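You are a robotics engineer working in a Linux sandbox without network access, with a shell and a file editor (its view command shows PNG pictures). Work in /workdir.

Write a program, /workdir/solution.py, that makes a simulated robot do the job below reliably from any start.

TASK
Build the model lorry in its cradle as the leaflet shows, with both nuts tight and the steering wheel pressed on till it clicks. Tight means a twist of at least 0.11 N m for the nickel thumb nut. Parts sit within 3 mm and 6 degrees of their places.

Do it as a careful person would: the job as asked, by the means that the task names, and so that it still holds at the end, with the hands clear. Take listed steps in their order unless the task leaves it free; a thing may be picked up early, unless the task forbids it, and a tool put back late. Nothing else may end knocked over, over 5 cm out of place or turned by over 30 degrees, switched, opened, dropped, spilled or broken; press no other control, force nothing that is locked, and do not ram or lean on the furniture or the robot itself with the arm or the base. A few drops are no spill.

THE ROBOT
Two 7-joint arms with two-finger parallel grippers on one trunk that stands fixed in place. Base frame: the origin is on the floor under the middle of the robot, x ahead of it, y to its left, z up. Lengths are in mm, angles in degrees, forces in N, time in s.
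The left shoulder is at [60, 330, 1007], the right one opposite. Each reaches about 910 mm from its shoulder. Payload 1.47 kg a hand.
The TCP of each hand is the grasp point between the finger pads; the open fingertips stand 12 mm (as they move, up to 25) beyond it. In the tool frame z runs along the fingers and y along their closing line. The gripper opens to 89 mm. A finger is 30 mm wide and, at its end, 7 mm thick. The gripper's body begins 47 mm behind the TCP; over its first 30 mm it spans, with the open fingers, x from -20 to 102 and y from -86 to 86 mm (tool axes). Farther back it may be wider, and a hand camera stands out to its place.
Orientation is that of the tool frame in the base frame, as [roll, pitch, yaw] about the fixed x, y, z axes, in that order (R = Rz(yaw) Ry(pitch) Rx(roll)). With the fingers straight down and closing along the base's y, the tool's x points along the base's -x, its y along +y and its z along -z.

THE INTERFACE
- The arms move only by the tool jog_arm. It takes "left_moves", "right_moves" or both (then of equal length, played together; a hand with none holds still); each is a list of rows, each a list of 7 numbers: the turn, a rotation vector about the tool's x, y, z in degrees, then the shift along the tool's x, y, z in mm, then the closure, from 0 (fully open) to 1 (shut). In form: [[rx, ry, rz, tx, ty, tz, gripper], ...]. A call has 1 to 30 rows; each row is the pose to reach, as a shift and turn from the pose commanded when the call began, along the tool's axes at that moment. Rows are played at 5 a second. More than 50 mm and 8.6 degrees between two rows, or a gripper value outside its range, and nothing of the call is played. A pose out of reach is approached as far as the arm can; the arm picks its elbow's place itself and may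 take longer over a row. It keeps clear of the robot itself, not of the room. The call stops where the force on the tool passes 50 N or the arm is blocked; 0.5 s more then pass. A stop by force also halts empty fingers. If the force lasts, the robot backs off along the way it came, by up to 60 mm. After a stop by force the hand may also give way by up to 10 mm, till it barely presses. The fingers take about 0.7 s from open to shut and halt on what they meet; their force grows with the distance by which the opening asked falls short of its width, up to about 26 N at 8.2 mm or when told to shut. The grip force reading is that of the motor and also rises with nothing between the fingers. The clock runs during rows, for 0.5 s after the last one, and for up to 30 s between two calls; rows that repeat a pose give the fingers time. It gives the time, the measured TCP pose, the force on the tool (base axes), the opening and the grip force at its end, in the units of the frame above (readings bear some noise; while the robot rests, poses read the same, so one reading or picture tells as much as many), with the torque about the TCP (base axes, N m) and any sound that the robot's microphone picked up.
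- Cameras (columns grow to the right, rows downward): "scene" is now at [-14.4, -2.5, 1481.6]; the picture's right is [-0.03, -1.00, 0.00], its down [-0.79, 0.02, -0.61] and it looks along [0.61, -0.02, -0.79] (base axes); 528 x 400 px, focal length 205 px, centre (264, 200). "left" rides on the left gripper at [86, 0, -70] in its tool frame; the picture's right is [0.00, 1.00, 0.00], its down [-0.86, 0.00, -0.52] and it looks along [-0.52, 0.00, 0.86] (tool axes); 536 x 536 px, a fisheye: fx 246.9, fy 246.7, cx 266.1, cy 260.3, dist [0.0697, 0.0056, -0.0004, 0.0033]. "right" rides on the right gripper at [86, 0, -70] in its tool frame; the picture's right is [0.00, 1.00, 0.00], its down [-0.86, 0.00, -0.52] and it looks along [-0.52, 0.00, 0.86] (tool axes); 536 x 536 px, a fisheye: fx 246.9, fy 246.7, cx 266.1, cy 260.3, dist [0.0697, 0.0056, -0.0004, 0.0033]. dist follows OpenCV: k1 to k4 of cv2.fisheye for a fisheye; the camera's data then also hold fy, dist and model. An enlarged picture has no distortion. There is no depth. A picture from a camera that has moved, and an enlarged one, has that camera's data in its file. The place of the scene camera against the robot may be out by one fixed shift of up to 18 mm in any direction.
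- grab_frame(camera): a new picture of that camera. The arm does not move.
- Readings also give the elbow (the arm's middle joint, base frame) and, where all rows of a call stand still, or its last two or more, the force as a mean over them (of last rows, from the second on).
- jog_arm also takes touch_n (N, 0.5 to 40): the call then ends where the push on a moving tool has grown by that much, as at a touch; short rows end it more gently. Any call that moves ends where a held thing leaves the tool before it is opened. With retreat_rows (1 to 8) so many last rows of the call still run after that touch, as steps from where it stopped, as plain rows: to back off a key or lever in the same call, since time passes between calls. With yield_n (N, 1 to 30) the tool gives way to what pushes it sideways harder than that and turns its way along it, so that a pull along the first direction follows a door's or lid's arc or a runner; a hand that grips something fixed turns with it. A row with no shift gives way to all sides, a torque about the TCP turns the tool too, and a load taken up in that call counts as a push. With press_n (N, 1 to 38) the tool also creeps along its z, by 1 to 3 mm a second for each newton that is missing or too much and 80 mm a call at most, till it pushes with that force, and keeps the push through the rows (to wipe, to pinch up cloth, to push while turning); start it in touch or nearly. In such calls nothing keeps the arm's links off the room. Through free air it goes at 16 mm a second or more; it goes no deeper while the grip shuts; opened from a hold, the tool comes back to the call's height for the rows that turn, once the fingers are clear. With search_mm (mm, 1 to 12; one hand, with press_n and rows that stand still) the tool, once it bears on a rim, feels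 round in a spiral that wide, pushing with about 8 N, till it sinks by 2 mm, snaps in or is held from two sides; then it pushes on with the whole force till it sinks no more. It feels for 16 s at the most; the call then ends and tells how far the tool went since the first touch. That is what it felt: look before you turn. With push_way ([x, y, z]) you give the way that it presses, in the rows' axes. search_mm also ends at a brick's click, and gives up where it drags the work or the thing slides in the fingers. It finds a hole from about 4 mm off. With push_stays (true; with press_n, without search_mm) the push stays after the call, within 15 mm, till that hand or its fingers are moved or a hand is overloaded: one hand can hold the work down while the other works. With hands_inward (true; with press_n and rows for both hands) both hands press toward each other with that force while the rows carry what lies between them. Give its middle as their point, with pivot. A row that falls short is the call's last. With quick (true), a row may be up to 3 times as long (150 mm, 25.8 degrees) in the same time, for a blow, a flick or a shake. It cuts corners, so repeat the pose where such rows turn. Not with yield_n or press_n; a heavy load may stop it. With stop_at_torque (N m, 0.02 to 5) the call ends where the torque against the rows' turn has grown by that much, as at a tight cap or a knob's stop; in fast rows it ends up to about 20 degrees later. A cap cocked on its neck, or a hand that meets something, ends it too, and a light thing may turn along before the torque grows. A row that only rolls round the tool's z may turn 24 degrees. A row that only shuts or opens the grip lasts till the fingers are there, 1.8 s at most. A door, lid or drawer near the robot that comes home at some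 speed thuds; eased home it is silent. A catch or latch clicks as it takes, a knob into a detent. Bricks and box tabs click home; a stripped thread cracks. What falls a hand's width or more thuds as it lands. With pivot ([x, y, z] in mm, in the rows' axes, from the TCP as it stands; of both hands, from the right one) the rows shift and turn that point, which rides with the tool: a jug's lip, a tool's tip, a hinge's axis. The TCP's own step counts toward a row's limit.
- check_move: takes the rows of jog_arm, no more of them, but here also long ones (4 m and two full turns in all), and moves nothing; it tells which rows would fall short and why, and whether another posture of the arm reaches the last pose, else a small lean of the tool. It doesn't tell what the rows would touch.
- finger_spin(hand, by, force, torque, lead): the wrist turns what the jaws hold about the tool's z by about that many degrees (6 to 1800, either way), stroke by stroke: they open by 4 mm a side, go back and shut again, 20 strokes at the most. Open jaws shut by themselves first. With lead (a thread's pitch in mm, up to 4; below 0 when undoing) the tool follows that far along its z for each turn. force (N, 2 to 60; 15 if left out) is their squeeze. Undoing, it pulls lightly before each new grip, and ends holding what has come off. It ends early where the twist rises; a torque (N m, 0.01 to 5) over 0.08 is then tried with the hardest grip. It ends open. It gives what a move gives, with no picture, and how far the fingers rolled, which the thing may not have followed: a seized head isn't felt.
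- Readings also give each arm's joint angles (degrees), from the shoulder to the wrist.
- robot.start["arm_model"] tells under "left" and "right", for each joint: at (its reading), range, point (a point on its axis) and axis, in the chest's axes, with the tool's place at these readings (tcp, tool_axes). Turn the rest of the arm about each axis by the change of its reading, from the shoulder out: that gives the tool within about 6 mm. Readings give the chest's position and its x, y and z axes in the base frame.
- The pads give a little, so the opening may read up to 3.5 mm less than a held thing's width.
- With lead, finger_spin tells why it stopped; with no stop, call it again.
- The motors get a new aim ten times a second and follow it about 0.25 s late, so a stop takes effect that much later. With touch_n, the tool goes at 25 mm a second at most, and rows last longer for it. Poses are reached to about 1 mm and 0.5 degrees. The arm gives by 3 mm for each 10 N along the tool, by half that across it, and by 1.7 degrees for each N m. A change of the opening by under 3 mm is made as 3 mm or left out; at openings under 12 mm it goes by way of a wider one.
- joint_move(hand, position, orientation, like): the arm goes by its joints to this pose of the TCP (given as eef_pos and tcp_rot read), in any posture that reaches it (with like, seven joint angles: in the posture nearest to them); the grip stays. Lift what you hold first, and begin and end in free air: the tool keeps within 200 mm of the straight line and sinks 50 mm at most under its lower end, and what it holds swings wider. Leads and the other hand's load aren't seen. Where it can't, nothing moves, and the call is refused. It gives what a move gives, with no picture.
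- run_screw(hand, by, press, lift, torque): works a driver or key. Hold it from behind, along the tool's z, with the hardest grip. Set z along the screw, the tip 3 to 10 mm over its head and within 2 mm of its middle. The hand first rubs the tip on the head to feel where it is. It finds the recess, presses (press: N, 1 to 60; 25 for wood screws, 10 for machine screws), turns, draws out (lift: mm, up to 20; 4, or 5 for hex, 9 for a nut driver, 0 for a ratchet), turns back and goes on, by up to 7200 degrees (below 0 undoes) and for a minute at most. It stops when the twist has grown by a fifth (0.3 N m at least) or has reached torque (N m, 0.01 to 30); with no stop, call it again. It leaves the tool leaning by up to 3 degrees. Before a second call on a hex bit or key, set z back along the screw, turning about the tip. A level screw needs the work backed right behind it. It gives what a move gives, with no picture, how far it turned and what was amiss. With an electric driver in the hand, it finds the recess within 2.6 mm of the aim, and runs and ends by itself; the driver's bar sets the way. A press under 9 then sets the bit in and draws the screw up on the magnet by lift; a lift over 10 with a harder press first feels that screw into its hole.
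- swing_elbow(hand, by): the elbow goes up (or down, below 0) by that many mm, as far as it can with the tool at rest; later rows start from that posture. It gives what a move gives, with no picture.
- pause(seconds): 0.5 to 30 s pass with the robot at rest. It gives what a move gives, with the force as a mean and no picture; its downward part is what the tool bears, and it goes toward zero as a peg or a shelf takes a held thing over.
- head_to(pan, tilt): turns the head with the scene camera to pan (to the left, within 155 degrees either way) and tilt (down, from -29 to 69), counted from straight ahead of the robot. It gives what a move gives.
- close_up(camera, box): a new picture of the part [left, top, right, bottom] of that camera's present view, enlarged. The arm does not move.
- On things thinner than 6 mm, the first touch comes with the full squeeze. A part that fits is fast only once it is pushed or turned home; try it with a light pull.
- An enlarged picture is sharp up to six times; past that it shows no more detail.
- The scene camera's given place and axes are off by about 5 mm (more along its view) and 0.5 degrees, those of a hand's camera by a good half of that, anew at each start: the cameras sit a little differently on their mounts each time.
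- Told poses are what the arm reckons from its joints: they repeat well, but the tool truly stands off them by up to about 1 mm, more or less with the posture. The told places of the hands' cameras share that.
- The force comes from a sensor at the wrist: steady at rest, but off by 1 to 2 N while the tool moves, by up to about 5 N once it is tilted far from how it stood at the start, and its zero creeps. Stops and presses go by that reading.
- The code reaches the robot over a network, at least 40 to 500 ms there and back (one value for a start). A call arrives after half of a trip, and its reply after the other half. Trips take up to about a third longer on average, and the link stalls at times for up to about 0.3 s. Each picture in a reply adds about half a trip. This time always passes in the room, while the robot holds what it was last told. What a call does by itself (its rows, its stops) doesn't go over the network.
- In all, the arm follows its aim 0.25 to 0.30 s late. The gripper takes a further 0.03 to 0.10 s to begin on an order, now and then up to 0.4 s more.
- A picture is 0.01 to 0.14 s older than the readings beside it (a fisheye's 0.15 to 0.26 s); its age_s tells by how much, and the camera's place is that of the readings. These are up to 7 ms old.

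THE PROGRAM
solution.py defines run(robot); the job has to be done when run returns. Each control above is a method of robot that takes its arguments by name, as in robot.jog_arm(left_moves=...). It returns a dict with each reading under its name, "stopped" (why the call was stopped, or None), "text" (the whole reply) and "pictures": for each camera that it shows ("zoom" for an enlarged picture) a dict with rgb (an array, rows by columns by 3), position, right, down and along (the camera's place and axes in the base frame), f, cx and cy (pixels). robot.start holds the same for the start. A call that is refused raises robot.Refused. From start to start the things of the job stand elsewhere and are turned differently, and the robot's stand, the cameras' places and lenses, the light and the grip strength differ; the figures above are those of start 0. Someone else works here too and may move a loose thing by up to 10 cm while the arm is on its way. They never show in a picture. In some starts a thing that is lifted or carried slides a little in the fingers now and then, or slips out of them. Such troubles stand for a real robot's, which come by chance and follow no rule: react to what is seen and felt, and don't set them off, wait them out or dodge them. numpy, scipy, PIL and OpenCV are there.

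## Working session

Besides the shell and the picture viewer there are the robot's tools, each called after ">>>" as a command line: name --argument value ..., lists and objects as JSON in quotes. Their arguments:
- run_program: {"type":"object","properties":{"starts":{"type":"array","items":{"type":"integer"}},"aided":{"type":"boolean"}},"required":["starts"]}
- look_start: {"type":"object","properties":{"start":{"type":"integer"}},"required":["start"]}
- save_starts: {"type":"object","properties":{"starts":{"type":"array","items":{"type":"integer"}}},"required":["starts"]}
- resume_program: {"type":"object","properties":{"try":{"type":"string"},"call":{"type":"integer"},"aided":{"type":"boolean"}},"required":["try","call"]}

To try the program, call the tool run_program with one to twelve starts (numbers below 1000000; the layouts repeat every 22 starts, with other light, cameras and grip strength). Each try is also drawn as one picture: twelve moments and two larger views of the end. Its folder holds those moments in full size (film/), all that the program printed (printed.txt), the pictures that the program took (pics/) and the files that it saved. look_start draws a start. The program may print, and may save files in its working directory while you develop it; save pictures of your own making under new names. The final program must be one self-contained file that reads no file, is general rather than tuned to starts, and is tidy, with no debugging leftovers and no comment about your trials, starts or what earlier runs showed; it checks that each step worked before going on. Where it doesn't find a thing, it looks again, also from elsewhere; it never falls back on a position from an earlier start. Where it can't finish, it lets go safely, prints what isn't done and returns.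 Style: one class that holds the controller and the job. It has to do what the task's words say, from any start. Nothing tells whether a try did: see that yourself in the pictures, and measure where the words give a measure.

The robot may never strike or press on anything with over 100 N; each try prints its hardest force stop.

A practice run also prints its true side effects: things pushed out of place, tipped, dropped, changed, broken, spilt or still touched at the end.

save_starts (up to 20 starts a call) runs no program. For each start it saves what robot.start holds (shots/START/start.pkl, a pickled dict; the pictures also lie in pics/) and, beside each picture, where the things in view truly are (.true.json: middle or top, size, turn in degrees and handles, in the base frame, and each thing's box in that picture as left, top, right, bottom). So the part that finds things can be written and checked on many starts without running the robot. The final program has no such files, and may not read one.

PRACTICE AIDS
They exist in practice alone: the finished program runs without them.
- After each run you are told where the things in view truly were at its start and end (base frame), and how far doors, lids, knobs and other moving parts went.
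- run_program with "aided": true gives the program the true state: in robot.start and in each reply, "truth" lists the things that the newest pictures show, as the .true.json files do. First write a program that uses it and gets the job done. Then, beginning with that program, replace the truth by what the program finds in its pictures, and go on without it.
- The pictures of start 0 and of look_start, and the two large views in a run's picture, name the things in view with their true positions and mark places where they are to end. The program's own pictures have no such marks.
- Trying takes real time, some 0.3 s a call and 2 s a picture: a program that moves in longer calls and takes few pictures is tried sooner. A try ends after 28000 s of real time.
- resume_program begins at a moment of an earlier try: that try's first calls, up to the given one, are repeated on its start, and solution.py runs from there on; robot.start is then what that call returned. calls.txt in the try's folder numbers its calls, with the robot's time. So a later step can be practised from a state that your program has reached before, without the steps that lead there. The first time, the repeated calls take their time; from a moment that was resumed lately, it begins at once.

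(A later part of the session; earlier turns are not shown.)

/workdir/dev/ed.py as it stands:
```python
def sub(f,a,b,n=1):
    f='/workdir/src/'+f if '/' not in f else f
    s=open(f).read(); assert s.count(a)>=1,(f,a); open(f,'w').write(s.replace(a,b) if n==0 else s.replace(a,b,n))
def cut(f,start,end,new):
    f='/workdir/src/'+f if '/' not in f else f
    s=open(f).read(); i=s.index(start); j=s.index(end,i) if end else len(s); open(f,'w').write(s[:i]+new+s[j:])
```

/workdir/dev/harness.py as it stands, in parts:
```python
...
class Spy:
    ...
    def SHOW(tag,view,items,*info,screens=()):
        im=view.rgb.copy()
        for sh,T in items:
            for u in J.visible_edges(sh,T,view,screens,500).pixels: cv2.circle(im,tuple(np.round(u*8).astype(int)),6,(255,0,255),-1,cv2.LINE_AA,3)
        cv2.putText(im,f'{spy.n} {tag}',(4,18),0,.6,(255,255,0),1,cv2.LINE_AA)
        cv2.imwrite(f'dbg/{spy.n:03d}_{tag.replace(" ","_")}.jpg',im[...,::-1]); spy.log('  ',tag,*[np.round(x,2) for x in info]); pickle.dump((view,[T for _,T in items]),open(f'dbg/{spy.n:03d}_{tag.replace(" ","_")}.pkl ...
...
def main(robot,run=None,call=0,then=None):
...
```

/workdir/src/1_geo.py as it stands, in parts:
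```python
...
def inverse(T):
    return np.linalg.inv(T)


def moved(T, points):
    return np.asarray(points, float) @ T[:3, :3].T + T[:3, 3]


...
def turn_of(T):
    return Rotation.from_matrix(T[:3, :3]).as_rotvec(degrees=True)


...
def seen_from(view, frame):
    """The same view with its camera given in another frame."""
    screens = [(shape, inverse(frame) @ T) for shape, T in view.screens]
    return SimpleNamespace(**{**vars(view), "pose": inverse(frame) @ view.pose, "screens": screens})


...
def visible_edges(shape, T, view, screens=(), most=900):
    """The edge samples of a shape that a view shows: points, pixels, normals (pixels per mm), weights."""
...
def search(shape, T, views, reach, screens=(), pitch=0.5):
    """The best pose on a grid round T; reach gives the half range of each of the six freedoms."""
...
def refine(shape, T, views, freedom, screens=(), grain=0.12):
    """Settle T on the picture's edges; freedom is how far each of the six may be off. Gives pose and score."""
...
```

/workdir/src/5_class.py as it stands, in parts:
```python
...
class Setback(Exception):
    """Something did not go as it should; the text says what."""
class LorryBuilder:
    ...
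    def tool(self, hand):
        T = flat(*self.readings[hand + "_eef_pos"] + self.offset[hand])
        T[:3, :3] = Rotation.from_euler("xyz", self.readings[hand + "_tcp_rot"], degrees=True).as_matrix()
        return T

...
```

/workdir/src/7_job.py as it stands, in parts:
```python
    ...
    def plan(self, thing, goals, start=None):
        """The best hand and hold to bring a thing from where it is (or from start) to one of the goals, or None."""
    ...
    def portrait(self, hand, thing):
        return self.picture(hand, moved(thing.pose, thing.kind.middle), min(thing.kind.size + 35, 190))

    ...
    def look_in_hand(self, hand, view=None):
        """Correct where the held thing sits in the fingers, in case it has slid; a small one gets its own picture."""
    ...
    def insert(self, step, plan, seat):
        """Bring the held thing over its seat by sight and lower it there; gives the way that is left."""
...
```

```bash
cd /workdir; cat src/5_class.py src/6_survey.py
```

```text
def view_of(picture):
    T = flat(*picture["position"])
    T[:3, :3] = Rotation.from_matrix(np.array([picture[name] for name in ("right", "down", "along")]).T).as_matrix()
    return SimpleNamespace(rgb=picture["rgb"], pose=T, fx=picture["f"], fy=picture.get("fy", picture["f"]),
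                           cx=picture["cx"], cy=picture["cy"], dist=picture.get("dist"), screens=[])


# ---------------------------------------------------------------- the controller and the job

SEEN = 0.33  # the least score of a close fit that counts as seeing a thing


class Setback(Exception):
    """Something did not go as it should; the text says what."""


class LorryBuilder:
    def __init__(self, robot):
        self.robot = robot
        self.readings = dict(robot.start)
        self.offset = {hand: np.zeros(3) for hand in HANDS}
        self.shoulder = {hand: np.add(robot.start["chest position"], robot.start["arm_model"][hand]["point"][0])
                         for hand in HANDS}
        self.lens = {hand: view_of(robot.start["pictures"][hand]) for hand in HANDS}
        self.mount_error = {hand: np.eye(4) for hand in HANDS}
        self.opening = {hand: FULL_OPENING for hand in HANDS}
        self.busy_hand = None
        self.held = None
        self.cradle = None
        self.things = []
        self.last_seen = None
        self.false_leads = []
        self.others = self.free_top = np.zeros((0, 3))

    # ------------------------------------------------------------ talking to the robot

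    def call(self, name, **arguments):
        reply = getattr(self.robot, name)(**arguments)
        self.readings.update({"heard": "", **reply})
        return reply

    def tool(self, hand):
        T = flat(*self.readings[hand + "_eef_pos"] + self.offset[hand])
        T[:3, :3] = Rotation.from_euler("xyz", self.readings[hand + "_tcp_rot"], degrees=True).as_matrix()
        return T

    def width(self, hand):
        return self.readings[hand + "_gripper_width"]

    def play(self, hand, poses, opening=None, **options):
        """Go through the poses, in the arm's steps of 1 mm and half a degree; tells whether it got to the last."""
        if opening is not None:
            self.opening[hand] = opening
        closure = float(np.clip(1 - self.opening[hand] / FULL_OPENING, 0, 1))
        for first in range(0, len(poses), 30):
            now = self.tool(hand)
            steps = [(np.round(2 * turn_of(T @ inverse(now))) / 2, np.round(T[:3, 3] - now[:3, 3])) for T in poses[first:first + 30]]
            rows = [[*np.ravel(step @ now[:3, :3]).tolist(), closure] for step in steps]
            reply = self.call("jog_arm", **{hand + "_moves": rows}, **options)
            if reply["stopped"] or any("out of reach" in key for key in reply):
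                return False
        return True

    def follow(self, hand, stations, opening=None, step=45.0, **options):
        """Go from station to station in straight lines."""
        stations = [self.tool(hand), *stations]
        poses = [T for start, end in zip(stations, stations[1:]) for T in between(start, end, step)]
        return self.play(hand, poses + poses[-1:], opening, **options)

    def set_jaws(self, hand, opening):
        self.play(hand, [self.tool(hand)] * 2, opening)

    def picture(self, hand, point=None, size=None):
        """A picture by the hand's camera: all of it, or `size` mm across round a point."""
        if point is None:
            view = view_of(self.call("grab_frame", camera=hand)["pictures"][hand])
        else:
            lens = SimpleNamespace(**{**vars(self.lens[hand]), "pose": self.tool(hand) @ CAMERA_MOUNT})
            half = np.arctan2(size / 2, np.linalg.norm(point - lens.pose[:3, 3])) * lens.fx
            middle = np.clip(project(lens, [point])[0], half + 45, np.array(lens.rgb.shape[1::-1]) - half - 45)
            corners = [int(round(value)) for value in (*(middle - half), *(middle + half))]
            view = view_of(self.call("close_up", camera=hand, box=corners)["pictures"]["zoom"])
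        view.tool = view.pose @ inverse(CAMERA_MOUNT)
        self.offset[hand] = view.tool[:3, 3] - self.readings[hand + "_eef_pos"]
        view.pose = view.pose @ self.mount_error[hand]
        view.screens = [(hand_screen(self.width(hand)), view.tool)]
        return view

    # ------------------------------------------------------------ moving about

    @property
    def level(self):
        return self.cradle.pose[2, 3]

    def bearing(self, hand, point):
        return heading(point - self.shoulder[hand])

    def cloud(self, without=None):
        """Points on all known things but one."""
        return np.vstack([moved(thing.pose, thing.kind.shape.cloud) for thing in self.things if thing is not without])

    def within_reach(self, hand, tool):
        """The pose, drawn towards or pushed away from the shoulder as far as the arm needs."""
        outward = flat(yaw=self.bearing(hand, tool[:3, 3]))[:3, 0]
        while stretch_of(self.shoulder[hand], tool) > 642 and (tool[:3, 3] - self.shoulder[hand]) @ outward > 300:
            tool = flat(*-3 * outward) @ tool
        while (tool[:3, 3] - 247 * tool[:3, 2] - self.shoulder[hand]) @ outward < 200:
            tool = flat(*3 * outward) @ tool
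        return tool

    def sweep(self, hand, start, end):
        """Poses from start to end that keep the wrist away from the end of its roll."""
        roll = self.readings[hand + "_joint angles"][6] * (1 if hand == "left" else -1)
        first, last = angles_of(start), angles_of(end)
        roll += self.bearing(hand, start[:3, 3])
        first[0] = roll + wrap(first[0] - roll)
        last[0] = self.bearing(hand, end[:3, 3]) + wrap(last[0] - self.bearing(hand, end[:3, 3]))
        shift = end[:3, 3] - start[:3, 3]
        count = int(max(np.linalg.norm(shift) / 42, np.linalg.norm(last - first) / 7.5)) + 1
        return [tool_pose(start[:3, 3] + shift * s, *(first + (last - first) * s)) for s in np.linspace(0, 1, count + 1)]

    def bulk(self, hand, opening):
        """The boxes of the hand and of what it holds."""
        if self.held is None:
            return hand_boxes(*sorted((self.width(hand), opening)))
        corners = moved(inverse(self.held.grip), self.held.kind.shape.corners)
        (x0, y0, z0), (x1, y1, z1) = corners.min(0), corners.max(0)
        return np.vstack([hand_boxes(self.width(hand), self.width(hand)), (x0, x1, 0, max(-y0, y1), z0, z1)])

    def raised_clear(self, hand, tool):
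        """The pose, raised till the hand and its load are clear of all things."""
        boxes, cloud = self.bulk(hand, self.opening[hand]), self.cloud(self.held)
        while clearance(self.within_reach(hand, tool), boxes, cloud) < 13:
            tool = flat(z=4) @ tool
        return self.within_reach(hand, tool)

    def travel(self, hand, goal, opening=None, descend=True):
        """Go up, across over the things and round whatever is tall, and down to the goal (or stay above it)."""
        if self.busy_hand not in (None, hand):
            self.park(self.busy_hand)
        self.busy_hand = hand
        boxes = self.bulk(hand, self.opening[hand] if opening is None else opening)
        way, cloud = self.sweep(hand, self.tool(hand), goal), thinned(self.cloud(self.held), np.full(3, 1e4))
        height = min(way[0][2, 3], goal[2, 3])
        while True:
            raised = [self.within_reach(hand, flat(z=max(height - T[2, 3], 0)) @ T) for T in way]
            if all(clearance(T, boxes, cloud) > 12 and lowest_of(T, boxes) > self.level + 12 for T in raised):
                break
            height += 6
        pulls = np.zeros(len(raised))
        aways = [0.4 * UP - flat(yaw=self.bearing(hand, T[:3, 3]))[:3, 0] for T in raised]
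        for i in range(1, len(raised) - 1):
            while clearance(flat(*pulls[i] * aways[i]) @ raised[i], boxes, self.others) < 15 and pulls[i] < 300:
                pulls[i] += 10
        pulls[1:-1] = np.maximum(pulls[1:-1], np.maximum(pulls[2:], pulls[:-2]) - 15)
        stations = [flat(*pull * away) @ T for pull, away, T in zip(pulls, aways, raised)]
        straight_up = [flat(z=min(raised[0][2, 3] - way[0][2, 3], 45)) @ way[0]]
        straight_down = [flat(z=min(raised[-1][2, 3] - goal[2, 3], 45)) @ goal]
        if not self.follow(hand, straight_up) or not self.follow(hand, stations + straight_down + [goal] * descend, opening):
            raise Setback("the %s arm was stopped on its way" % hand)

    def park(self, hand):
        bearing = 20 if hand == "left" else -60
        place = self.shoulder[hand] + flat(yaw=bearing)[:3, 0] * 300
        self.travel(hand, tool_pose((*place[:2], self.level + 360), bearing))
        self.busy_hand = None

    # ------------------------------------------------------------ getting to know the place

    def nearest_hand(self, point):
        return min(HANDS, key=lambda hand: np.linalg.norm(point - self.shoulder[hand]))

    def find_cradle(self):
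        views = list(self.lens.values())
        height = min(self.tool(hand)[2, 3] for hand in HANDS)
        for turn in (0, 30, -25):
            if turn:
                for hand in HANDS:
                    bearing = heading(np.array([500, 0]) - self.shoulder[hand][:2]) + turn
                    place = self.shoulder[hand] + flat(yaw=bearing)[:3, 0] * 350
                    self.follow(hand, self.sweep(hand, self.tool(hand), tool_pose((*place[:2], height + 70), bearing, 25)))
                views = [self.picture(hand) for hand in HANDS]
            T, score = self.fit_cradle(spot_cradle(views, height), views)
            LOG('cradle', T[:3, 3], yaw_of(T), score)
            if score > 0.2:
                self.cradle = make_thing(CRADLE, T)
                self.things = [self.cradle]
                return
        raise Setback("the cradle was not found")

    def fit_cradle(self, guess, views):
        """The cradle's pose and score, trying it both ways round."""
        fits = []
        for way in (guess, guess @ flat(yaw=180)):
            T, _ = search(CRADLE.shape, way, views, (10, 10, 10, 0, 0, 4), pitch=2)
            fits.append(refine(CRADLE.shape, T, views, (5, 5, 5, 0, 0, 3), grain=0.5))
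        return max(fits, key=lambda fit: fit[1])

    def overlook(self, hand, point, height=350):
        """Put the hand's camera high over a point of the table."""
        bearing = self.bearing(hand, point)
        place = np.r_[point[:2], self.level + height] - 65 * flat(yaw=bearing)[:3, 0]
        self.travel(hand, self.within_reach(hand, tool_pose(place, bearing, 15)))

    def tiles(self):
        """Points of the table from above which the whole work place is seen."""
        frame = self.cradle.pose @ flat(yaw=180 * (self.cradle.pose[:2, 1] @ self.cradle.pose[:2, 3] > 0))
        return moved(frame, [(245, 70, 10), (245, -210, 10), (-15, -150, 10), (-15, 80, 10), (-275, -130, 10), (-275, 100, 10)])

    def survey(self):
        """Look over the table, calibrate both cameras and list what there is."""
        for hand in HANDS:
            self.follow(hand, [flat(z=max(self.level + 360 - self.tool(hand)[2, 3], 0)) @ self.tool(hand)])
            self.park(hand)
        first = self.nearest_hand(self.cradle.pose[:3, 3])
        order = sorted(HANDS, key=lambda hand: hand == first)
        views = []
        for hand in order:
            for point in self.tiles():
                if self.nearest_hand(point) == hand:
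                    self.overlook(hand, point)
                    views += [(hand, self.picture(hand)), (hand, self.picture(hand, point, 400))]
        pictures = [view for _, view in views]
        self.cradle.pose, _ = self.fit_cradle(self.cradle.pose, pictures[1::2])
        self.others, _ = lay_of_the_table(pictures, self.things, self.cradle.pose[:3, 3])
        for hand in reversed(order):
            self.calibrate(hand)
        for hand, view in views:
            view.pose = view.pose @ self.mount_error[hand]
        self.take_stock(pictures[1::2], LOOSE)
        self.others, self.free_top = lay_of_the_table(pictures, self.things, self.cradle.pose[:3, 3])
        KEEP('survey', (views, self.cradle.pose))

    def calibrate(self, hand):
        """Find how the hand's camera really sits, from the cradle seen from four sides and one touch on it."""
        middle = moved(self.cradle.pose, (0, 0, 10))
        bearing, corners, fits = self.bearing(hand, middle), box(-108, 108, -52, 52, 0, 10), []
        for roll, height, back in ((-125, 110, 60), (-40, 160, -20), (40, 110, 70), (125, 160, 0)):
            yaw = bearing + roll
            self.travel(hand, self.within_reach(hand, tool_pose(middle + height * UP - back * flat(yaw=yaw)[:3, 0], yaw)))
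            view = self.picture(hand, middle, 260)
            T, _ = search(CRADLE.shape, self.cradle.pose, [view], (12, 12, 10, 0, 0, 2), pitch=1.5)
            for grain in (0.5, 0.25, 0.15):
                T, score = refine(CRADLE.shape, T, [view], (3, 3, 3, 1, 1, 1), grain=grain)
            SHOW('cal', view, [(CRADLE.shape, T)], score)
            if score > 0.25:
                fits.append((view.pose, moved(inverse(view.pose) @ T, corners)))
        if len(fits) < 3:
            raise Setback("the %s camera does not show the cradle well enough" % hand)
        level, above = self.level, tool_pose(middle + 42 * UP, bearing + 90)
        if stretch_of(self.shoulder[hand], above) < 640:
            self.travel(hand, flat(z=60) @ above, 0)
            if not self.follow(hand, [above], touch_n=3) or self.follow(hand, [flat(z=-35) @ above], step=1.5, touch_n=2):
                raise Setback("the cradle is not at the height where it was seen")
            level = self.tool(hand)[2, 3] - tip_of(0) - 10
            self.follow(hand, [flat(z=60) @ above], FULL_OPENING)

        def misfit(x):
            error, cradle = pose(x[:3], x[3:6]), flat(x[6], x[7], level, x[8])
            return np.r_[np.ravel([moved(camera @ error, seen) - moved(cradle, corners) for camera, seen in fits]),
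                         x[:6] / (20, 20, 20, 3, 3, 3)]

        x = least_squares(misfit, np.r_[np.zeros(6), middle[:2], yaw_of(self.cradle.pose)], loss="cauchy", f_scale=0.7).x
        LOG('cal', hand, x.round(2), level, 'rms', misfit(x)[:-6].reshape(-1, 3).std(0).round(2))
        self.mount_error[hand] = pose(x[:3], x[3:6])
        if hand == self.nearest_hand(middle):
            self.cradle.pose = flat(x[6], x[7], level, x[8])

    def of_kind(self, *kinds):
        return [thing for thing in self.things if thing.kind in kinds]

    def missing(self, kind):
        return kind.count - len(self.of_kind(kind))

    def take_stock(self, views, kinds):
        """Add what the views show of the kinds and is not listed yet."""
        found = [thing for view in views for thing in sightings(view, kinds, self.level)]
        for thing, lead in itertools.product(found, self.false_leads):
            thing.score -= 0.08 * (lead.kind is thing.kind and gap_between(lead.pose, thing.pose)[0] < 15)
        for thing in sorted(found, key=lambda thing: -thing.score):
            if thing.score > 0.38 and self.missing(thing.kind) and all(overlap(thing, other) < 0.3 for other in self.things):
                self.things.append(thing)
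                LOG('found', thing.kind.name, thing.pose[:3, 3], round(yaw_of(thing.pose), 1), round(thing.score, 2))
                if thing.kind is HOLDER:
                    self.list_boards(thing, views)

    def list_boards(self, holder, views):
        """Find which way round the holder stands, and which of its slots are full."""
        def score(kind, T):
            return sum(refine(kind.shape, T, [view], (1.5, 1.5, 1.5, 0, 0, 1), grain=0.4)[1] for view in views)

        ways = []
        for way in holder.pose @ HOLDER.alike:
            slots = [make_thing(kind, way @ flat(0, y, 4), score(kind, way @ flat(0, y, 4))) for kind, y in BOARDS_IN_HOLDER]
            slots.sort(key=lambda board: -board.score)
            ways.append([board for kind in BOARDS for board in [b for b in slots if b.kind is kind][:self.missing(kind)]])
        LOG('holder ways', [[round(b.score, 2) for b in boards] for boards in ways])
        self.things += max(ways, key=lambda boards: sum(board.score for board in boards))

    def forget(self, thing):
        """Strike a thing that is not where it was thought to be off the list."""
        self.last_seen = thing.pose[:3, 3]
        self.false_leads.append(thing)
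        self.things = [other for other in self.things if other is not thing]

    def look_for(self, kind):
        """Search for a missing thing: where it was last seen, then all over the table."""
        if kind in BOARDS:
            self.things = [thing for thing in self.things if thing.seat is not None or thing.kind not in (HOLDER, *BOARDS)]
        start = self.cradle.pose[:3, 3] if self.last_seen is None else np.r_[self.last_seen[:2], self.level]
        for point in [start, *sorted(self.tiles(), key=lambda tile: np.linalg.norm(tile - start))]:
            hand = self.nearest_hand(point)
            self.overlook(hand, point, 300)
            self.take_stock([self.picture(hand, point, 360)], [HOLDER if kind in BOARDS else kind])
            if not self.missing(kind):
                return
        if all(thing.seat is not None for thing in self.of_kind(kind)):
            raise Setback("a %s was not found" % kind.name)
```

```bash
cd /workdir; cat src/7_job.py; cat dev/harness.py dev/lg.py dev/dbg.py dev/ed.py; cat solution.py
```

```text
    # ------------------------------------------------------------ planning

    def plan(self, thing, goals, start=None):
        """The best hand and hold to bring a thing from where it is (or from start) to one of the goals, or None."""
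        kind, start = thing.kind, thing.pose if start is None else start
        if kind.holds is None:
            kind.holds = [(yaw, width, *holds_of(kind, yaw, width)) for yaw, width in kind.widths]
        around = np.vstack([self.cloud(thing), self.others])
        sources, targets = start @ kind.alike, combined(np.array(goals), kind.alike)
        clouds = [thinned(around[around[:, 2] > T[2, 3] - 8], T[:3, 3]) for T in (start, np.mean(goals, axis=0))]
        best, own = None, thinned(kind.shape.cloud, kind.middle)
        for hand, (_, width, grips, costs) in itertools.product(HANDS, kind.holds):
            usable = np.logical_and(*(((poses[:, 2, :3] @ grips[:, :3, 2].T) < -0.2).any(0) for poses in (sources, targets)))
            grips, costs = grips[usable], costs[usable] + 0.5 * (hand != self.busy_hand)
            boxes, wide = hand_boxes(width, opening_for(width)), hand_boxes(opening_for(width), opening_for(width))
            ends = [poses @ grips[:, None] for poses in (sources, targets)]
            rooms = [np.minimum(3 * (lowest_of(tools, boxes) - self.level) - 1.5, 20) for tools in ends]
            strains = [np.where(room > 1.4, strain_of(self.shoulder[hand], tools), np.inf) for tools, room in zip(ends, rooms)]
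            strains[0] += abs(wrap(heading(ends[0][..., :3, 0]) - heading(self.tool(hand)[:3, 0]))) / 300
            bounds = costs + strains[0].min(1) + strains[1].min(1)
            for batch in np.array_split(np.argsort(bounds), len(bounds) // 500 + 1):
                limit = 30 if best is None else best.cost - 0.05
                if not (bounds[batch] < limit).any():
                    break
                sides = [(tools[batch], strain[batch], room[batch], boxes, cloud)
                         for tools, strain, room, cloud in zip(ends, strains, rooms, clouds)]
                sides.append((grips[batch, None], 0, np.full((len(batch), 1), 3.5), wide, own))
                found = cheapest(costs[batch], sides, limit)
                if found is not None:
                    cost, hold, (source, target, _) = found
                    grip, (goal, turn) = grips[batch[hold]], divmod(target, len(kind.alike))
                    best = SimpleNamespace(
                        thing=thing, cost=cost, hand=hand, width=width, grip=grip, source=sources[source], goals=goals, goal=goal,
                        turn=kind.alike[turn], room=clearance(sources[source] @ grip, boxes, clouds[0]))
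        LOG('plan', kind.name, best and (best.hand, 'c%.1f w%d' % (best.cost, best.width), 'tip', moved(best.grip, (0, 0, tip_of(best.width))), angles_of(best.grip), 'goal %d room %.1f' % (best.goal, best.room)))
        return best

    def free_spots(self, thing, near):
        """Places of the table with room for the thing, the handiest first."""
        radius = np.linalg.norm(thing.kind.shape.corners[:, :2], axis=1).max()
        room = cKDTree(np.vstack([self.cloud(thing), self.others])[:, :2]).query(self.free_top[:, :2])[0] - radius
        reach = np.linalg.norm(self.free_top[:, :2] - self.shoulder[self.nearest_hand(near)][:2], axis=1)
        costs = np.linalg.norm(self.free_top - near, axis=1) + abs(reach - 500) - 4 * np.minimum(room, 55)
        spots = []
        for spot in self.free_top[np.argsort(costs)][room[np.argsort(costs)] > 15]:
            if len(spots) < 10 and all(np.linalg.norm(spot - other) > 70 for other in spots):
                spots.append(spot)
        return spots

    def plan_stopover(self, thing, goals):
        """A plan to stand the thing on a free spot from which another hold takes it to one of the goals, or None."""
        for spot in self.free_spots(thing, (thing.pose[:3, 3] + goals[0][:3, 3]) / 2):
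            stands = [flat(*spot, yaw) for yaw in np.arange(0, thing.kind.period, 45)]
            onward = [self.plan(thing, goals, T) for T in stands]
            least = min((plan.cost for plan in onward if plan), default=0)
            stands = [T for T, plan in zip(stands, onward) if plan and plan.cost < least + 2]
            plan = self.plan(thing, stands) if stands else None
            if plan is not None:
                return plan
        return None

    # ------------------------------------------------------------ looking closely

    def screens(self, near, *without):
        """The things round a pose that may hide what is being fitted."""
        return [(thing.kind.shape, thing.pose) for thing in self.things
                if not any(thing is other for other in (self.held, *without)) and gap_between(thing.pose, near)[0] < 180]

    def portrait(self, hand, thing):
        return self.picture(hand, moved(thing.pose, thing.kind.middle), min(thing.kind.size + 35, 190))

    def refit(self, thing, view, reach, turn=6):
        """Correct the place and heading of a thing; gives the fit's score."""
        shape, screens = thing.kind.shape, self.screens(thing.pose, thing)
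        turn *= thing.kind.period > 90
        fits = []
        for way in HALF_TURN if thing.kind.period == 360 else (0,):
            T, _ = search(shape, thing.pose @ flat(yaw=way), [view], (reach, reach, 1, 0, 0, turn), screens, 0.3 + reach / 12)
            T, _ = refine(shape, T, [view], (2, 2, 0.5, 0, 0, turn / 2), screens, 0.3)
            fits.append(refine(shape, T, [view], (1, 1, 0.3, 0, 0, turn / 4), screens, 0.15))
        T, score = max(fits, key=lambda fit: fit[1])
        SHOW('refit ' + thing.kind.name, view, [(shape, T)], [f[1] for f in fits], T[:3, 3] - thing.pose[:3, 3], wrap(yaw_of(T) - yaw_of(thing.pose)))
        if score > SEEN:
            thing.pose = T
        return score

    def look_in_hand(self, hand, view=None):
        """Correct where the held thing sits in the fingers, in case it has slid; a small one gets its own picture."""
        thing = self.held
        thing.pose = self.tool(hand) @ inverse(thing.grip)
        if view is None or thing.kind.size < 35:
            view = self.portrait(hand, thing)
        close = [seen_from(view, view.tool)]
        shape, before = thing.kind.shape, inverse(thing.grip)
        fits = []
        for reaches, play in (([(2, 0, 0, 0, 0, 0)], 0.3), ([(8, 0, 8, 0, 12, 0), (3, 0, 3, 0, 6, 0)], 2)):
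            T = before
            for reach in reaches:
                T, _ = search(shape, T, close, reach, pitch=0.2 + reach[0] / 12)
            T, _ = refine(shape, T, close, (1.5, 0.3, play, 0.05, play, 0.05), grain=0.2)
            fits.append(refine(shape, T, close, (1, 0.3, 0.7 * play, 0.05, 0.7 * play, 0.05), grain=0.12))
        T, score = fits[int(fits[1][1] > fits[0][1] + 0.05)]
        SHOW('hand ' + thing.kind.name, close[0], [(shape, T)], [f[1] for f in fits], (T - before)[:3, 3], turn_of(T @ thing.grip))
        if score < 0.25:
            raise Setback("the %s is not seen in the fingers" % thing.kind.name)
        thing.grip, thing.pose = inverse(T), view.tool @ T

    def guides_of(self, step):
        return [thing for kind in step.guides for thing in self.of_kind(kind) if thing.done or kind is CRADLE]

    def seat_pose(self, step, seat):
        return self.guides_of(step)[0].pose @ seat

    def look_at_lorry(self, step, views):
        """Correct the pose of all that is built from the step's guides."""
        guides = self.guides_of(step)
        frame = guides[0].pose
        shape = merged([(thing.kind.shape, inverse(frame) @ thing.pose) for thing in guides])
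        screens = self.screens(frame, *guides)
        T, _ = search(shape, frame, views, (3, 3, 1, 0, 0, 1.5), screens)
        T, _ = refine(shape, T, views, (1.5, 1.5, 1, 0, 0, 1), screens, 0.2)
        T, score = refine(shape, T, views, (1, 1, 0.5, 0.1, 0.1, 0.5), screens, 0.12)
        SHOW('lorry', views[-1], [(shape, T)], score, (T - frame)[:3, 3], turn_of(T @ inverse(frame)), screens=screens)
        if score > 0.25:
            shift = flat(*T[:3, 3], yaw_of(T)) @ inverse(frame)
            for thing in self.things:
                if thing.seat is not None or thing is guides[0]:
                    thing.pose = shift @ thing.pose

    def check_seated(self, step, thing, seat, hand, height=0.0):
        """Look whether a thing sits on its seat, at most that height over it; where not, it counts as loose again."""
        shape, view = thing.kind.shape, self.picture(hand, moved(thing.pose, thing.kind.middle), 150)
        self.look_at_lorry(step, [view])
        if thing.kind.size < 35:
            view = self.portrait(hand, thing)
        goal, screens = self.seat_pose(step, seat), self.screens(thing.pose, thing)
        fits = []
        for guess in (goal, thing.pose, flat(z=3) @ goal, flat(z=6) @ goal):
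            T, _ = refine(shape, guess, [view], (1.5, 1.5, 1.5, 1.5, 1.5, 1.5), screens, 0.3)
            fits.append(refine(shape, T, [view], (1, 1, 1, 1, 1, 1), screens, 0.15))
        T, score = max(fits[0], *((T, score - 0.03) for T, score in fits[1:]), key=lambda fit: fit[1])
        error = min(inverse(goal) @ T @ thing.kind.alike, key=lambda offset: np.linalg.norm(turn_of(offset)))
        shifts = moved(error, shape.corners) - shape.corners
        aside, rise = np.linalg.norm(shifts[:, :2].mean(0)), shifts[:, 2].max()
        SHOW('placed ' + thing.kind.name, view, [(shape, T)], [f[1] for f in fits], error[:3, 3], turn_of(error), aside, rise, screens=screens)
        thing.pose, thing.seat = T, None
        if score < SEEN:
            self.forget(thing)
            raise Setback("the %s is not seen on its seat" % thing.kind.name)
        if aside > 2.2 or rise > height + 1.8:
            raise Setback("the %s does not sit right" % thing.kind.name)
        thing.pose, thing.seat = flat(*T[:2, 3], goal[2, 3], yaw_of(T)), seat

    # ------------------------------------------------------------ picking and placing

    def pick(self, plan):
        """Look at the plan's thing from close by and take it; gives the plan as it was carried out."""
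        thing = plan.thing
        for _ in range(3):
            hand, aim = plan.hand, plan.source @ plan.grip
            top = moved(thing.pose, thing.kind.shape.corners)[:, 2].max()
            lift = top + 8 - lowest_of(aim, hand_boxes(plan.width, plan.width))
            self.travel(hand, flat(z=min(lift, 45)) @ aim, min(max(plan.width + 24, 50), FULL_OPENING), descend=False)
            if self.refit(thing, self.portrait(hand, thing), 6) < SEEN:
                self.forget(thing)
                raise Setback("the %s is not where it was" % thing.kind.name)
            plan = self.plan(thing, plan.goals)
            if plan is None:
                raise Setback("no hold suits the " + thing.kind.name)
            if plan.hand == hand and np.less(gap_between(aim, plan.source @ plan.grip), (25, 25)).all():
                break
        else:
            raise Setback("no hold was settled on for the " + thing.kind.name)
        aim = plan.source @ plan.grip
        opening = min(opening_for(plan.width) + np.clip(plan.room - 3, 0, 6), FULL_OPENING)
        self.follow(hand, [flat(z=self.tool(hand)[2, 3] - aim[2, 3]) @ aim] * 2, opening)
        if not self.follow(hand, [flat(z=6) @ aim], touch_n=3) or not self.follow(hand, [aim], step=3, touch_n=3):
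            raise Setback("the fingers met something beside the " + thing.kind.name)
        self.set_jaws(hand, 0)
        if not -4 < self.width(hand) - plan.width < 2.5:
            self.set_jaws(hand, opening)
            raise Setback("the fingers missed the " + thing.kind.name)
        shift = (inverse(self.tool(hand)) @ plan.source - inverse(plan.grip))[:3, 3]
        LOG('grasp', shift, turn_of(inverse(self.tool(hand)) @ plan.source @ plan.grip), self.width(hand))
        thing.grip, self.held = plan.grip @ flat(-shift[0], 0, -shift[2]), thing
        if thing.home is None:
            thing.home = plan.source
        return plan

    def load(self, hand):
        """The steady upward force and the tilting torque on a hand at rest."""
        return np.r_[self.readings[hand + "_mean force"][2], self.readings[hand + "_ft_torque"][:2]]

    def descend(self, hand, height, unloaded):
        """Go straight down to a height, easing past light catches; gives the way that is left and the push there."""
        push = 0
        for turn in range(24):
            tool = self.tool(hand)
            if tool[2, 3] < height + 0.6:
                break
            if turn % 4 == 0:
                self.follow(hand, [flat(z=height - tool[2, 3]) @ tool], step=1, touch_n=2)
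                continue
            self.play(hand, [flat(z=-1) @ tool] * 3)
            push, *torque = self.load(hand) - unloaded
            LOG('step', round(self.tool(hand)[2, 3] - height, 1), round(push, 1), np.round(torque, 2))
            if push > 3 or np.linalg.norm(torque) > 0.13:
                break
        return self.tool(hand)[2, 3] - height, push

    def lower(self, hand, goal):
        """Feel the way down to a pose, trying a step to each side where it catches; gives the way that is left."""
        unloaded, offset = self.load(hand), (goal - self.tool(hand))[:2, 3]
        sides = sorted(itertools.product(range(-2, 3), repeat=2), key=lambda side: np.linalg.norm(side - offset))
        here, tried, least = (0, 0), [], np.inf
        for _ in range(16):
            left, push = self.descend(hand, goal[2, 3], unloaded)
            if left < least - 0.7:
                least, tried = left, []
            tried.append(here)
            untried = [side for side in sides[:4 if least < 2 else 7] if side not in tried]
            if left < 0.9 or not untried:
                break
            self.play(hand, [flat(*np.subtract(untried[0], here), 1 + max(push, 0) / 2.5) @ self.tool(hand)] * 2)
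            here = untried[0]
            LOG('side', here, round(left, 1))
        return left

    def release(self, hand, width, clear):
        """Open the jaws a little and draw the hand up."""
        thing, self.held = self.held, None
        thing.pose = self.tool(hand) @ inverse(thing.grip)
        self.set_jaws(hand, opening_for(width))
        self.follow(hand, [flat(z=clear) @ self.tool(hand)])

    def set_down(self, hand, place):
        """Stand the held thing at a place on the table."""
        thing = self.held
        self.travel(hand, flat(z=15) @ place @ thing.grip)
        self.look_in_hand(hand)
        self.follow(hand, [flat(z=12) @ place @ thing.grip])
        self.lower(hand, place @ thing.grip)
        self.release(hand, self.width(hand), 30)
        thing.pose = thing.home = place

    def insert(self, step, plan, seat):
        """Bring the held thing over its seat by sight and lower it there; gives the way that is left."""
        hand, thing = plan.hand, self.held

        def aim(height):
            return flat(z=height) @ self.seat_pose(step, seat) @ plan.turn @ thing.grip

        def look():
            views.append(self.picture(hand, moved(flat(z=step.entry / 2) @ self.seat_pose(step, seat), thing.kind.middle), 160))
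            self.look_in_hand(hand, views[-1])
            views[-1].screens.append((thing.kind.shape, thing.pose))
            self.look_at_lorry(step, views)
            LOG('error', (aim(0) - views[-1].tool)[:2, 3], turn_of(aim(0) @ inverse(views[-1].tool)))

        views = []
        back = -45 * flat(yaw=yaw_of(aim(0)))[:3, 0]
        self.travel(hand, self.raised_clear(hand, flat(*back) @ aim(step.entry + 5)))
        look()
        self.travel(hand, aim(step.entry + 5))
        for _ in range(3):
            look()
            self.follow(hand, [aim(step.entry + 3)])
            if np.less(gap_between(aim(step.entry + 4), views[-1].tool), (3.5, 2)).all():
                break
        if abs(aim(0) - self.tool(hand))[:2, 3].max() > 0.6:
            self.follow(hand, [aim(step.entry + 3)])
        LOG('hover', (aim(0) - self.tool(hand))[:2, 3], turn_of(aim(0) @ inverse(self.tool(hand))))
        CHECK(locals())
        left = self.lower(hand, aim(step.rest + 0.3))
        LOG('down', round(left, 1), (self.tool(hand) - aim(0))[:3, 3])
        return left

    def place(self, step, plan, seat):
        hand, thing = plan.hand, self.held
        for _ in range(3):
            if self.insert(step, plan, seat) < 2:
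                break
            self.follow(hand, [flat(z=step.entry + 5) @ self.tool(hand)])
        else:
            raise Setback("the %s does not go onto its seat" % thing.kind.name)
        if thing.kind is STEERING_WHEEL:
            self.press_on(hand)
        self.release(hand, plan.width, step.entry + 15)
        self.check_seated(step, thing, seat, hand, step.rest)
        thing.done = thing.kind is not NUT

    # ------------------------------------------------------------ fastening

    def press_on(self, hand):
        """Press the held steering wheel down till it clicks."""
        down = (-UP @ self.tool(hand)[:3, :3]).tolist()
        for force in (20, 27, 34):
            self.play(hand, [self.tool(hand)] * 10, press_n=force, push_way=down)
            LOG('press', force, self.readings.get("heard"))
            if "snap" in self.readings.get("heard", ""):
                return
        raise Setback("the steering wheel does not click")

    def roll(self, hand, angle, opening, step=22.0, sink=0, **options):
        """Set the jaws, then turn the hand about its own axis; tells whether it went all the way."""
        self.opening[hand] = opening
        rows = [[0, 0, float(turn), 0, 0, sink * (turn != 0), 1 - opening / FULL_OPENING]
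                for turn in np.linspace(0, angle, int(abs(angle) / step) + 2).tolist()]
        return not self.call("jog_arm", **{hand + "_moves": rows}, **options)["stopped"]

    def screw_down(self, step, nut):
        """Run a nut that stands on its stud down stroke by stroke, and tighten it."""
        hand = min(HANDS, key=lambda hand: stretch_of(self.shoulder[hand], tool_pose(nut.pose[:3, 3], 0)))
        sense = 1 if hand == "right" else -1

        def aim(height, yaw):
            return tool_pose(self.seat_pose(step, nut.seat)[:3, 3] + (tip_of(20) + 2.5 + height) * UP, yaw)

        def wrist():
            return sense * self.readings[hand + "_joint angles"][6]

        def twist():
            return self.readings[hand + "_ft_torque"][2]

        yaw = self.bearing(hand, nut.pose[:3, 3]) + 130
        self.travel(hand, aim(25, yaw), 26)
        self.look_at_lorry(step, [self.picture(hand, nut.pose[:3, 3], 150)])
        self.follow(hand, [aim(20, yaw)])
        if not self.follow(hand, [aim(0, yaw)], step=3, touch_n=3):
            raise Setback("the fingers met something beside a nut")
        for _ in range(14):
            seated = not self.roll(hand, max(140 - wrist(), 30), 0, sink=1, stop_at_torque=0.06)
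            gripped = self.width(hand) > 15
            self.roll(hand, -140 - wrist(), 25)
            self.follow(hand, [aim(0, yaw_of(self.tool(hand)))])
            if not gripped:
                break
            if seated:
                slack = twist()
                self.roll(hand, 84, 0, step=3, stop_at_torque=0.16)
                LOG('twist', twist() - slack)
                nut.done = twist() - slack > 0.14
                self.set_jaws(hand, 25)
                if nut.done:
                    break
        self.follow(hand, [flat(z=25) @ self.tool(hand)])
        tight, nut.done = nut.done, False
        self.check_seated(step, nut, nut.seat, hand, 0 if tight else step.rest)
        nut.done = tight

    # ------------------------------------------------------------ the job

    def advance(self, step):
        """Do the next thing that a step of the leaflet needs."""
        for thing in self.of_kind(step.kind):
            if thing.seat is not None and not thing.done:
                return self.screw_down(step, thing)
        if self.missing(step.kind):
            self.look_for(step.kind)
        seats = [seat for seat in step.seats if not any(seat is thing.seat for thing in self.things)]
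        goals = [self.seat_pose(step, seat) for seat in seats]
        loose = [thing for thing in self.of_kind(step.kind) if thing.seat is None]
        plans = list(filter(None, (self.plan(thing, goals) for thing in loose)))
        if plans:
            plan = self.pick(min(plans, key=lambda plan: plan.cost))
            return self.place(step, plan, seats[plan.goal])
        plan = self.plan_stopover(loose[0], goals)
        if plan is None:
            raise Setback("no hold suits the " + step.kind.name)
        plan = self.pick(plan)
        return self.set_down(plan.hand, plan.goals[plan.goal] @ plan.turn)

    def recover(self):
        """After a setback: put back what is still held, and get the hand up."""
        hand, thing = self.busy_hand, self.held
        if thing is not None and self.width(hand) > 1.0:
            self.set_down(hand, thing.home)
        elif thing is not None:
            thing.pose, self.held = self.tool(hand) @ inverse(thing.grip), None
            self.forget(thing)
        if hand is not None:
            self.follow(hand, [self.within_reach(hand, flat(z=40) @ self.tool(hand))])

    def undone(self, step):
        return len(step.seats) - sum(thing.done for thing in self.of_kind(step.kind))

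    def carry_out(self, step):
        for _ in range(3 * len(step.seats) + 5):
            if not self.undone(step):
                return
            CHECK()
            try:
                self.advance(step)
            except Setback as setback:
                print("Setback: %s." % setback)
                LOG('SETBACK', setback)
                self.recover()
        if self.undone(step):
            raise Setback("the %s could not be fitted" % step.kind.name)

    def run(self):
        self.find_cradle()
        self.survey()
        for step in LEAFLET:
            self.carry_out(step)
        self.park(self.busy_hand)
        LOG('FINISHED')
import sys,glob,types,time,pickle,numpy as np
sys.path.insert(0,'/workdir/dev')
np.set_printoptions(suppress=True,linewidth=250,precision=2)
def load():
    src=''.join(open(f).read() for f in sorted(glob.glob('/workdir/src/*.py')))
    m=types.ModuleType('job'); import linecache; linecache.cache['job.py']=(len(src),None,src.splitlines(True),'job.py')
    exec(compile(src,'job.py','exec'),m.__dict__); return m
class Spy:
    b=None
    def __init__(s,r):
        s.r=r; s.start=r.start; s.Refused=r.Refused; s.out=open('log.txt','w',buffering=1); s.n=0; s.t0=time.time()
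    def log(s,*a): print(*a,file=s.out)
    def __getattr__(s,name):
        def f(**k):
            t=time.time(); s.n+=1
            try: r=getattr(s.r,name)(**k)
            except Exception as e: s.log(s.n,name,'REFUSED',e); raise
            h=k.get('hand') or k.get('camera') or ('left' if 'left_moves' in k else 'right' if 'right_moves' in k else getattr(s,'h','right')); s.h=h; s.last=r
            opt={a:b for a,b in k.items() if 'moves' not in a and a not in('hand','camera','position','orientation','like')}
            if h+'_eef_pos' in r:
                extra={a:b for a,b in r.items() if not a.startswith(('left_','right_','chest','head','stopped in')) and 'joints allow' not in a and a not in('t','text','stopped','pictures','truth')}
                s.log(s.n,'%.0f/%.0f'%(time.time()-s.t0,r['t']),name[:5],h[0],len(k.get(h+'_moves',[])),opt or '',r[h+'_eef_pos'],r[h+'_tcp_rot'],'w',r[h+'_gripper_width'],'F',r[h+'_force'],np.round(r[h+'_joint angles']).astype(int).tolist(),(r['stopped'] or '')[:70],extra or '')
            if getattr(s,'b',None) is not None and s.b.held is not None and r.get('pictures') and r.get('truth'):
                Ti=np.linalg.inv(s.b.tool(h)); c=[(Ti@np.r_[t['centre'],1],t) for t in r['truth'] if s.b.held.kind.name in t['name'] and 'centre' in t]
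                if c: p,t=min(c,key=lambda x:np.linalg.norm(x[0])); s.log('   truth in hand',p[:3],'tilt',t.get('tilt'))
            elif name=='check_move': s.log(s.n,'check',r['text'][:200])
            return r
        return f
def hooks(J,spy):
    import cv2,os
    J.LOG=spy.log; os.makedirs('dbg',exist_ok=True)
    def SHOW(tag,view,items,*info,screens=()):
        im=view.rgb.copy()
        for sh,T in items:
            for u in J.visible_edges(sh,T,view,screens,500).pixels: cv2.circle(im,tuple(np.round(u*8).astype(int)),6,(255,0,255),-1,cv2.LINE_AA,3)
        cv2.putText(im,f'{spy.n} {tag}',(4,18),0,.6,(255,255,0),1,cv2.LINE_AA)
        cv2.imwrite(f'dbg/{spy.n:03d}_{tag.replace(" ","_")}.jpg',im[...,::-1]); spy.log('  ',tag,*[np.round(x,2) for x in info]); pickle.dump((view,[T for _,T in items]),open(f'dbg/{spy.n:03d}_{tag.replace(" ","_")}.pkl','wb')) if tag[:5]!='lorry' else 0
    J.SHOW=SHOW
    J.KEEP=lambda name,x: pickle.dump(x,open(name+'.pkl','wb'))
def named(J):
    d={k:v for k,v in vars(J).items() if k.isupper() and isinstance(v,types.SimpleNamespace)}
    for i,st in enumerate(J.LEAFLET):
        d['step%d'%i]=st
        for j,x in enumerate(st.seats): d['seat%d_%d'%(i,j)]=x
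    return d
def save(J,obj,f):
    ids={id(v):k for k,v in named(J).items()}
    class P(pickle.Pickler):
        def persistent_id(s,o): return ids.get(id(o))
    P(open(f,'wb')).dump(obj)
def restore(J,f):
    d=named(J)
    class U(pickle.Unpickler):
        def persistent_load(s,k): return d[k]
    return U(open(f,'rb')).load()
def main(robot,run=None,call=0,then=None):
    import traceback
    J=load(); spy=Spy(robot); hooks(J,spy); extra=None
    if run:
        st,extra=restore(J,glob.glob('/workdir/runs/%s*/state_%03d.pkl'%(run,call))[0])
        b=J.LorryBuilder.__new__(J.LorryBuilder); vars(b).update(st); b.robot=spy; spy.n=call
        b.find_cradle=lambda:None; first=[1]; survey=b.survey
        b.survey=lambda: first.pop() if first else survey()
    else: b=J.LorryBuilder(spy)
    def CHECK(loc={}):
        save(J,({k:v for k,v in vars(b).items() if k!='robot' and not callable(v)},{k:v for k,v in loc.items() if k in('step','plan','seat')}),'state_%03d.pkl'%spy.n)
    J.CHECK=CHECK; spy.b=b
    try: then(J,b,types.SimpleNamespace(**extra)) if then else b.run()
    except Exception as e: spy.log(traceback.format_exc()); print('EXC',repr(e)[:200])
import sys,glob,re
run=glob.glob('/workdir/runs/%s*'%sys.argv[1])[0]; a=sys.argv[2:]
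pat=a[0] if a and not a[0].isdigit() else None
lo,hi=(int(a[0]),int(a[1])) if a and not pat else (0,1e9); n=0
for l in open(run+'/log.txt'):
    m=re.match(r'(\d+) \d+/\d+ ',l)
    if m: n=int(m[1])
    l=re.sub(r'np\.(float|int)64|array','',l.rstrip()); l=re.sub(r' +',' ',l).replace('[ ','[').replace(' ]',']')
    if pat:
        if re.search(pat,l): print('' if m else n,l[:260])
    elif lo<=n<=hi and (a or not m): print(l[:260])
import sys,glob,re,cv2,numpy as np
sys.path.insert(0,'/workdir/dev')
from show import mont
run=glob.glob('/workdir/runs/%s*'%sys.argv[1])[0]
fs=[f for f in sorted(glob.glob(run+'/dbg/*.jpg')) if re.search(sys.argv[2],f.split('/')[-1])]
print([f.split('/')[-1][:-4] for f in fs])
cols=int(sys.argv[3]) if len(sys.argv)>3 else 3
mont([cv2.imread(f)[...,::-1] for f in fs],cols,scale=float(sys.argv[4]) if len(sys.argv)>4 else 1)
def sub(f,a,b,n=1):
    f='/workdir/src/'+f if '/' not in f else f
    s=open(f).read(); assert s.count(a)>=1,(f,a); open(f,'w').write(s.replace(a,b) if n==0 else s.replace(a,b,n))
def cut(f,start,end,new):
    f='/workdir/src/'+f if '/' not in f else f
    s=open(f).read(); i=s.index(start); j=s.index(end,i) if end else len(s); open(f,'w').write(s[:i]+new+s[j:])
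import sys; sys.path.insert(0,'/workdir/dev')
import harness
def run(robot): harness.main(robot)
```

```bash
cd /workdir; cat > /tmp/e.py <<'EOF'
import sys; sys.path.insert(0,'/workdir/dev')
from ed import *
cut('7_job.py','    def look_in_hand(','    def guides_of','''    def look_in_hand(self, hand, view=None, fresh=False):
        """Correct where the held thing sits in the fingers; tells whether it has slid since it was freshly taken."""
        thing = self.held
        thing.pose = self.tool(hand) @ inverse(thing.grip)
        if view is None or thing.kind.size < 35:
            view = self.portrait(hand, thing)
        close = [seen_from(view, view.tool)]
        shape, before = thing.kind.shape, inverse(thing.grip)

        def fit(reaches, along, play):
            T = before
            for reach in reaches:
                T, _ = search(shape, T, close, reach, pitch=0.2 + reach[0] / 12)
            for grain in (0.2, 0.12):
                T, score = refine(shape, T, close, (along, 0.3, play, 0.05, play, 0.05), grain=grain)
            return T, score

        T, score = fit([(2, 0, 0, 0, 0, 0)], 1.5, 0.1) if fresh else fit([], 0.3, 0.3)
        other, other_score = (T, score) if fresh else fit([(8, 0, 8, 0, 12, 0), (3, 0, 3, 0, 6, 0)], 2, 2)
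        slid = other_score > score + 0.05 and apparent_gap(shape, before, other, close[0]) > 0.9
        LOG('   apparent', round(apparent_gap(shape, before, other, close[0]), 2), 'SLID' * slid)
        if slid:
            T, score = other, other_score
        SHOW('hand ' + thing.kind.name, close[0], [(shape, T)], [score, other_score], (T - before)[:3, 3], turn_of(T @ thing.grip))
        if score < 0.25:
            raise Setback("the %s is not seen in the fingers" % thing.kind.name)
        thing.grip, thing.pose = inverse(T), view.tool @ T
        return slid

''')
sub('7_job.py','''        if thing.home is None:
            thing.home = plan.source
''','''        if thing.home is None:
            thing.home = plan.source
        self.look_in_hand(hand, fresh=True)
''')
s=open('/workdir/src/1_geo.py').read()
s+='''

def apparent_gap(shape, one, other, view):
    """How far apart, in mm, the edges of a shape appear in a view at two poses."""
    edges = visible_edges(shape, one, view)
    shifts = ((moved(other @ inverse(one), edges.points) - edges.points) * edges.across).sum(1)
    return np.sqrt((edges.weight * shifts ** 2).sum() / (edges.weight.sum() + 1e-9))
'''
open('/workdir/src/1_geo.py','w').write(s)
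EOF
python3 /tmp/e.py; tail -c 900 src/1_geo.py; ls runs; du -sh runs; ls runs/023_start12 | head -40
```

```text
0
        places, worth = peaks_of(contrast, offsets)
        step = np.zeros(6)
        for width in np.repeat(widths, 2):
            target, merit = nearest_peaks(places, worth, slopes @ step, width * grain)
            trust = weight * merit / (6 * grain) ** 2
            stiff = 1 / (freedom + 1e-6) ** 2
            step = np.linalg.solve(slopes.T * trust @ slopes + np.diag(stiff), slopes.T @ (trust * target) - stiff * total)
        T, total, score = nudged(T, step), total + step, np.average(merit, weights=weight)
    return T, score


def apparent_gap(shape, one, other, view):
    """How far apart, in mm, the edges of a shape appear in a view at two poses."""
    edges = visible_edges(shape, one, view)
    shifts = ((moved(other @ inverse(one), edges.points) - edges.points) * edges.across).sum(1)
    return np.sqrt((edges.weight * shifts ** 2).sum() / (edges.weight.sum() + 1e-9))
010_start12
010_start15
010_start17
010_start2
010_start20
010_start5
010_start6
010_start7
011_start15
012_start15
013_start15
014_start15
015_start15
016_start15
017_start12
017_start7
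017_start8
017_start9
018_start7
019_start7
020_start12
020_start7
020_start8
020_start9
021_start7
022_start7
023_start12
023_start5
023_start7
023_start9
1.7G	runs
calls.txt
dbg
film
film.png
log.txt
pics
printed.txt
solution.py
state_070.pkl
state_084.pkl
state_088.pkl
state_104.pkl
state_110.pkl
state_124.pkl
state_128.pkl
state_142.pkl
state_146.pkl
state_160.pkl
state_164.pkl
state_181.pkl
state_187.pkl
state_236.pkl
state_247.pkl
state_253.pkl
state_259.pkl
state_265.pkl
state_271.pkl
state_277.pkl
state_283.pkl
state_289.pkl
state_295.pkl
survey.pkl
```

```bash
cd /workdir; rm -rf runs/01[0-6]_*; python3 dev/lg.py 023_start12 160 170 | cut -c1-200; cat > solution.py <<'EOF'
import sys; sys.path.insert(0,'/workdir/dev')
import harness
def run(robot): harness.main(robot,'023_start12',164)
EOF
```

```text
160 216/327 jog_a r 2 [661.0, -50.0, 834.3] [179.8, -0.1, 135.2] w 58.1 F [0.0, -0.1, -1.5] [-134, -51, 146, 71, 29, 66, -124]
hover [0.59 -0.47] [-0.24 0.03 -0.13]
161 219/332 jog_a r 24 {'touch_n': 2} [661.3, -50.4, 811.9] [179.9, -0.1, 135.2] w 58.1 F [0.2, 0.0, -1.5] [-134, -53, 146, 72, 30, 64, -125]
down -0.2 [-0.29 0.07 0.15]
162 220/334 jog_a r 2 [661.4, -50.5, 812.0] [179.9, -0.1, 135.2] w 65.5 F [-0.1, 0.0, -0.5] [-134, -53, 146, 72, 30, 64, -125]
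163 220/335 jog_a r 2 [661.0, -49.6, 846.5] [179.8, 0.0, 135.2] w 65.5 F [-0.1, -0.3, -0.5] [-133, -51, 144, 70, 29, 68, -124]
 lorry 0.75 [0.37 -0.45 -0.56] [0. -0. 0.03]
 placed load bed [0.69 0.69 0.69 0.69] [0.47 -0.05 0.21] [0.18 -0.09 0.07] 0.45 0.38
plan nut ('right', 'c6.0 w19', 'tip', ([-0. , -0. , 4.75]), ([180., -0., 0.]), 'goal 1 room 4.4')
plan nut ('right', 'c4.5 w19', 'tip', ([-0. , -0. , 2.75]), ([180., -0., 0.]), 'goal 1 room 12.5')
165 224/338 jog_a r 2 [660.7, -49.7, 849.2] [179.8, -0.1, 135.2] w 65.5 F [-0.2, -0.2, -0.5] [-133, -51, 144, 70, 29, 68, -124]
166 225/341 jog_a r 7 [511.0, -30.6, 827.6] [179.9, -0.1, 135.2] w 49.5 F [0.0, -0.3, -0.4] [-111, -29, 141, 110, 24, 49, -118]
 refit nut [0.69] [-0.26 -0.31 -0.12] 0.0
plan nut ('right', 'c4.5 w19', 'tip', ([-0. , -0. , 2.75]), ([180., -0., 0.]), 'goal 1 room 12.6')
168 227/344 jog_a r 3 [510.8, -29.6, 827.9] [179.9, -0.1, 135.2] w 33.5 F [0.1, -0.4, -0.6] [-111, -29, 141, 110, 24, 49, -118]
169 229/347 jog_a r 3 {'touch_n': 3} [511.0, -29.3, 773.9] [179.9, -0.1, 135.2] w 33.5 F [0.1, -0.5, -0.2] [-114, -35, 146, 110, 28, 43, -120]
170 229/348 jog_a r 4 {'touch_n': 3} [511.0, -30.7, 768.4] [179.9, -0.1, 135.2] w 33.5 F [0.3, -0.4, -0.4] [-115, -36, 146, 110, 29, 43, -121]
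```

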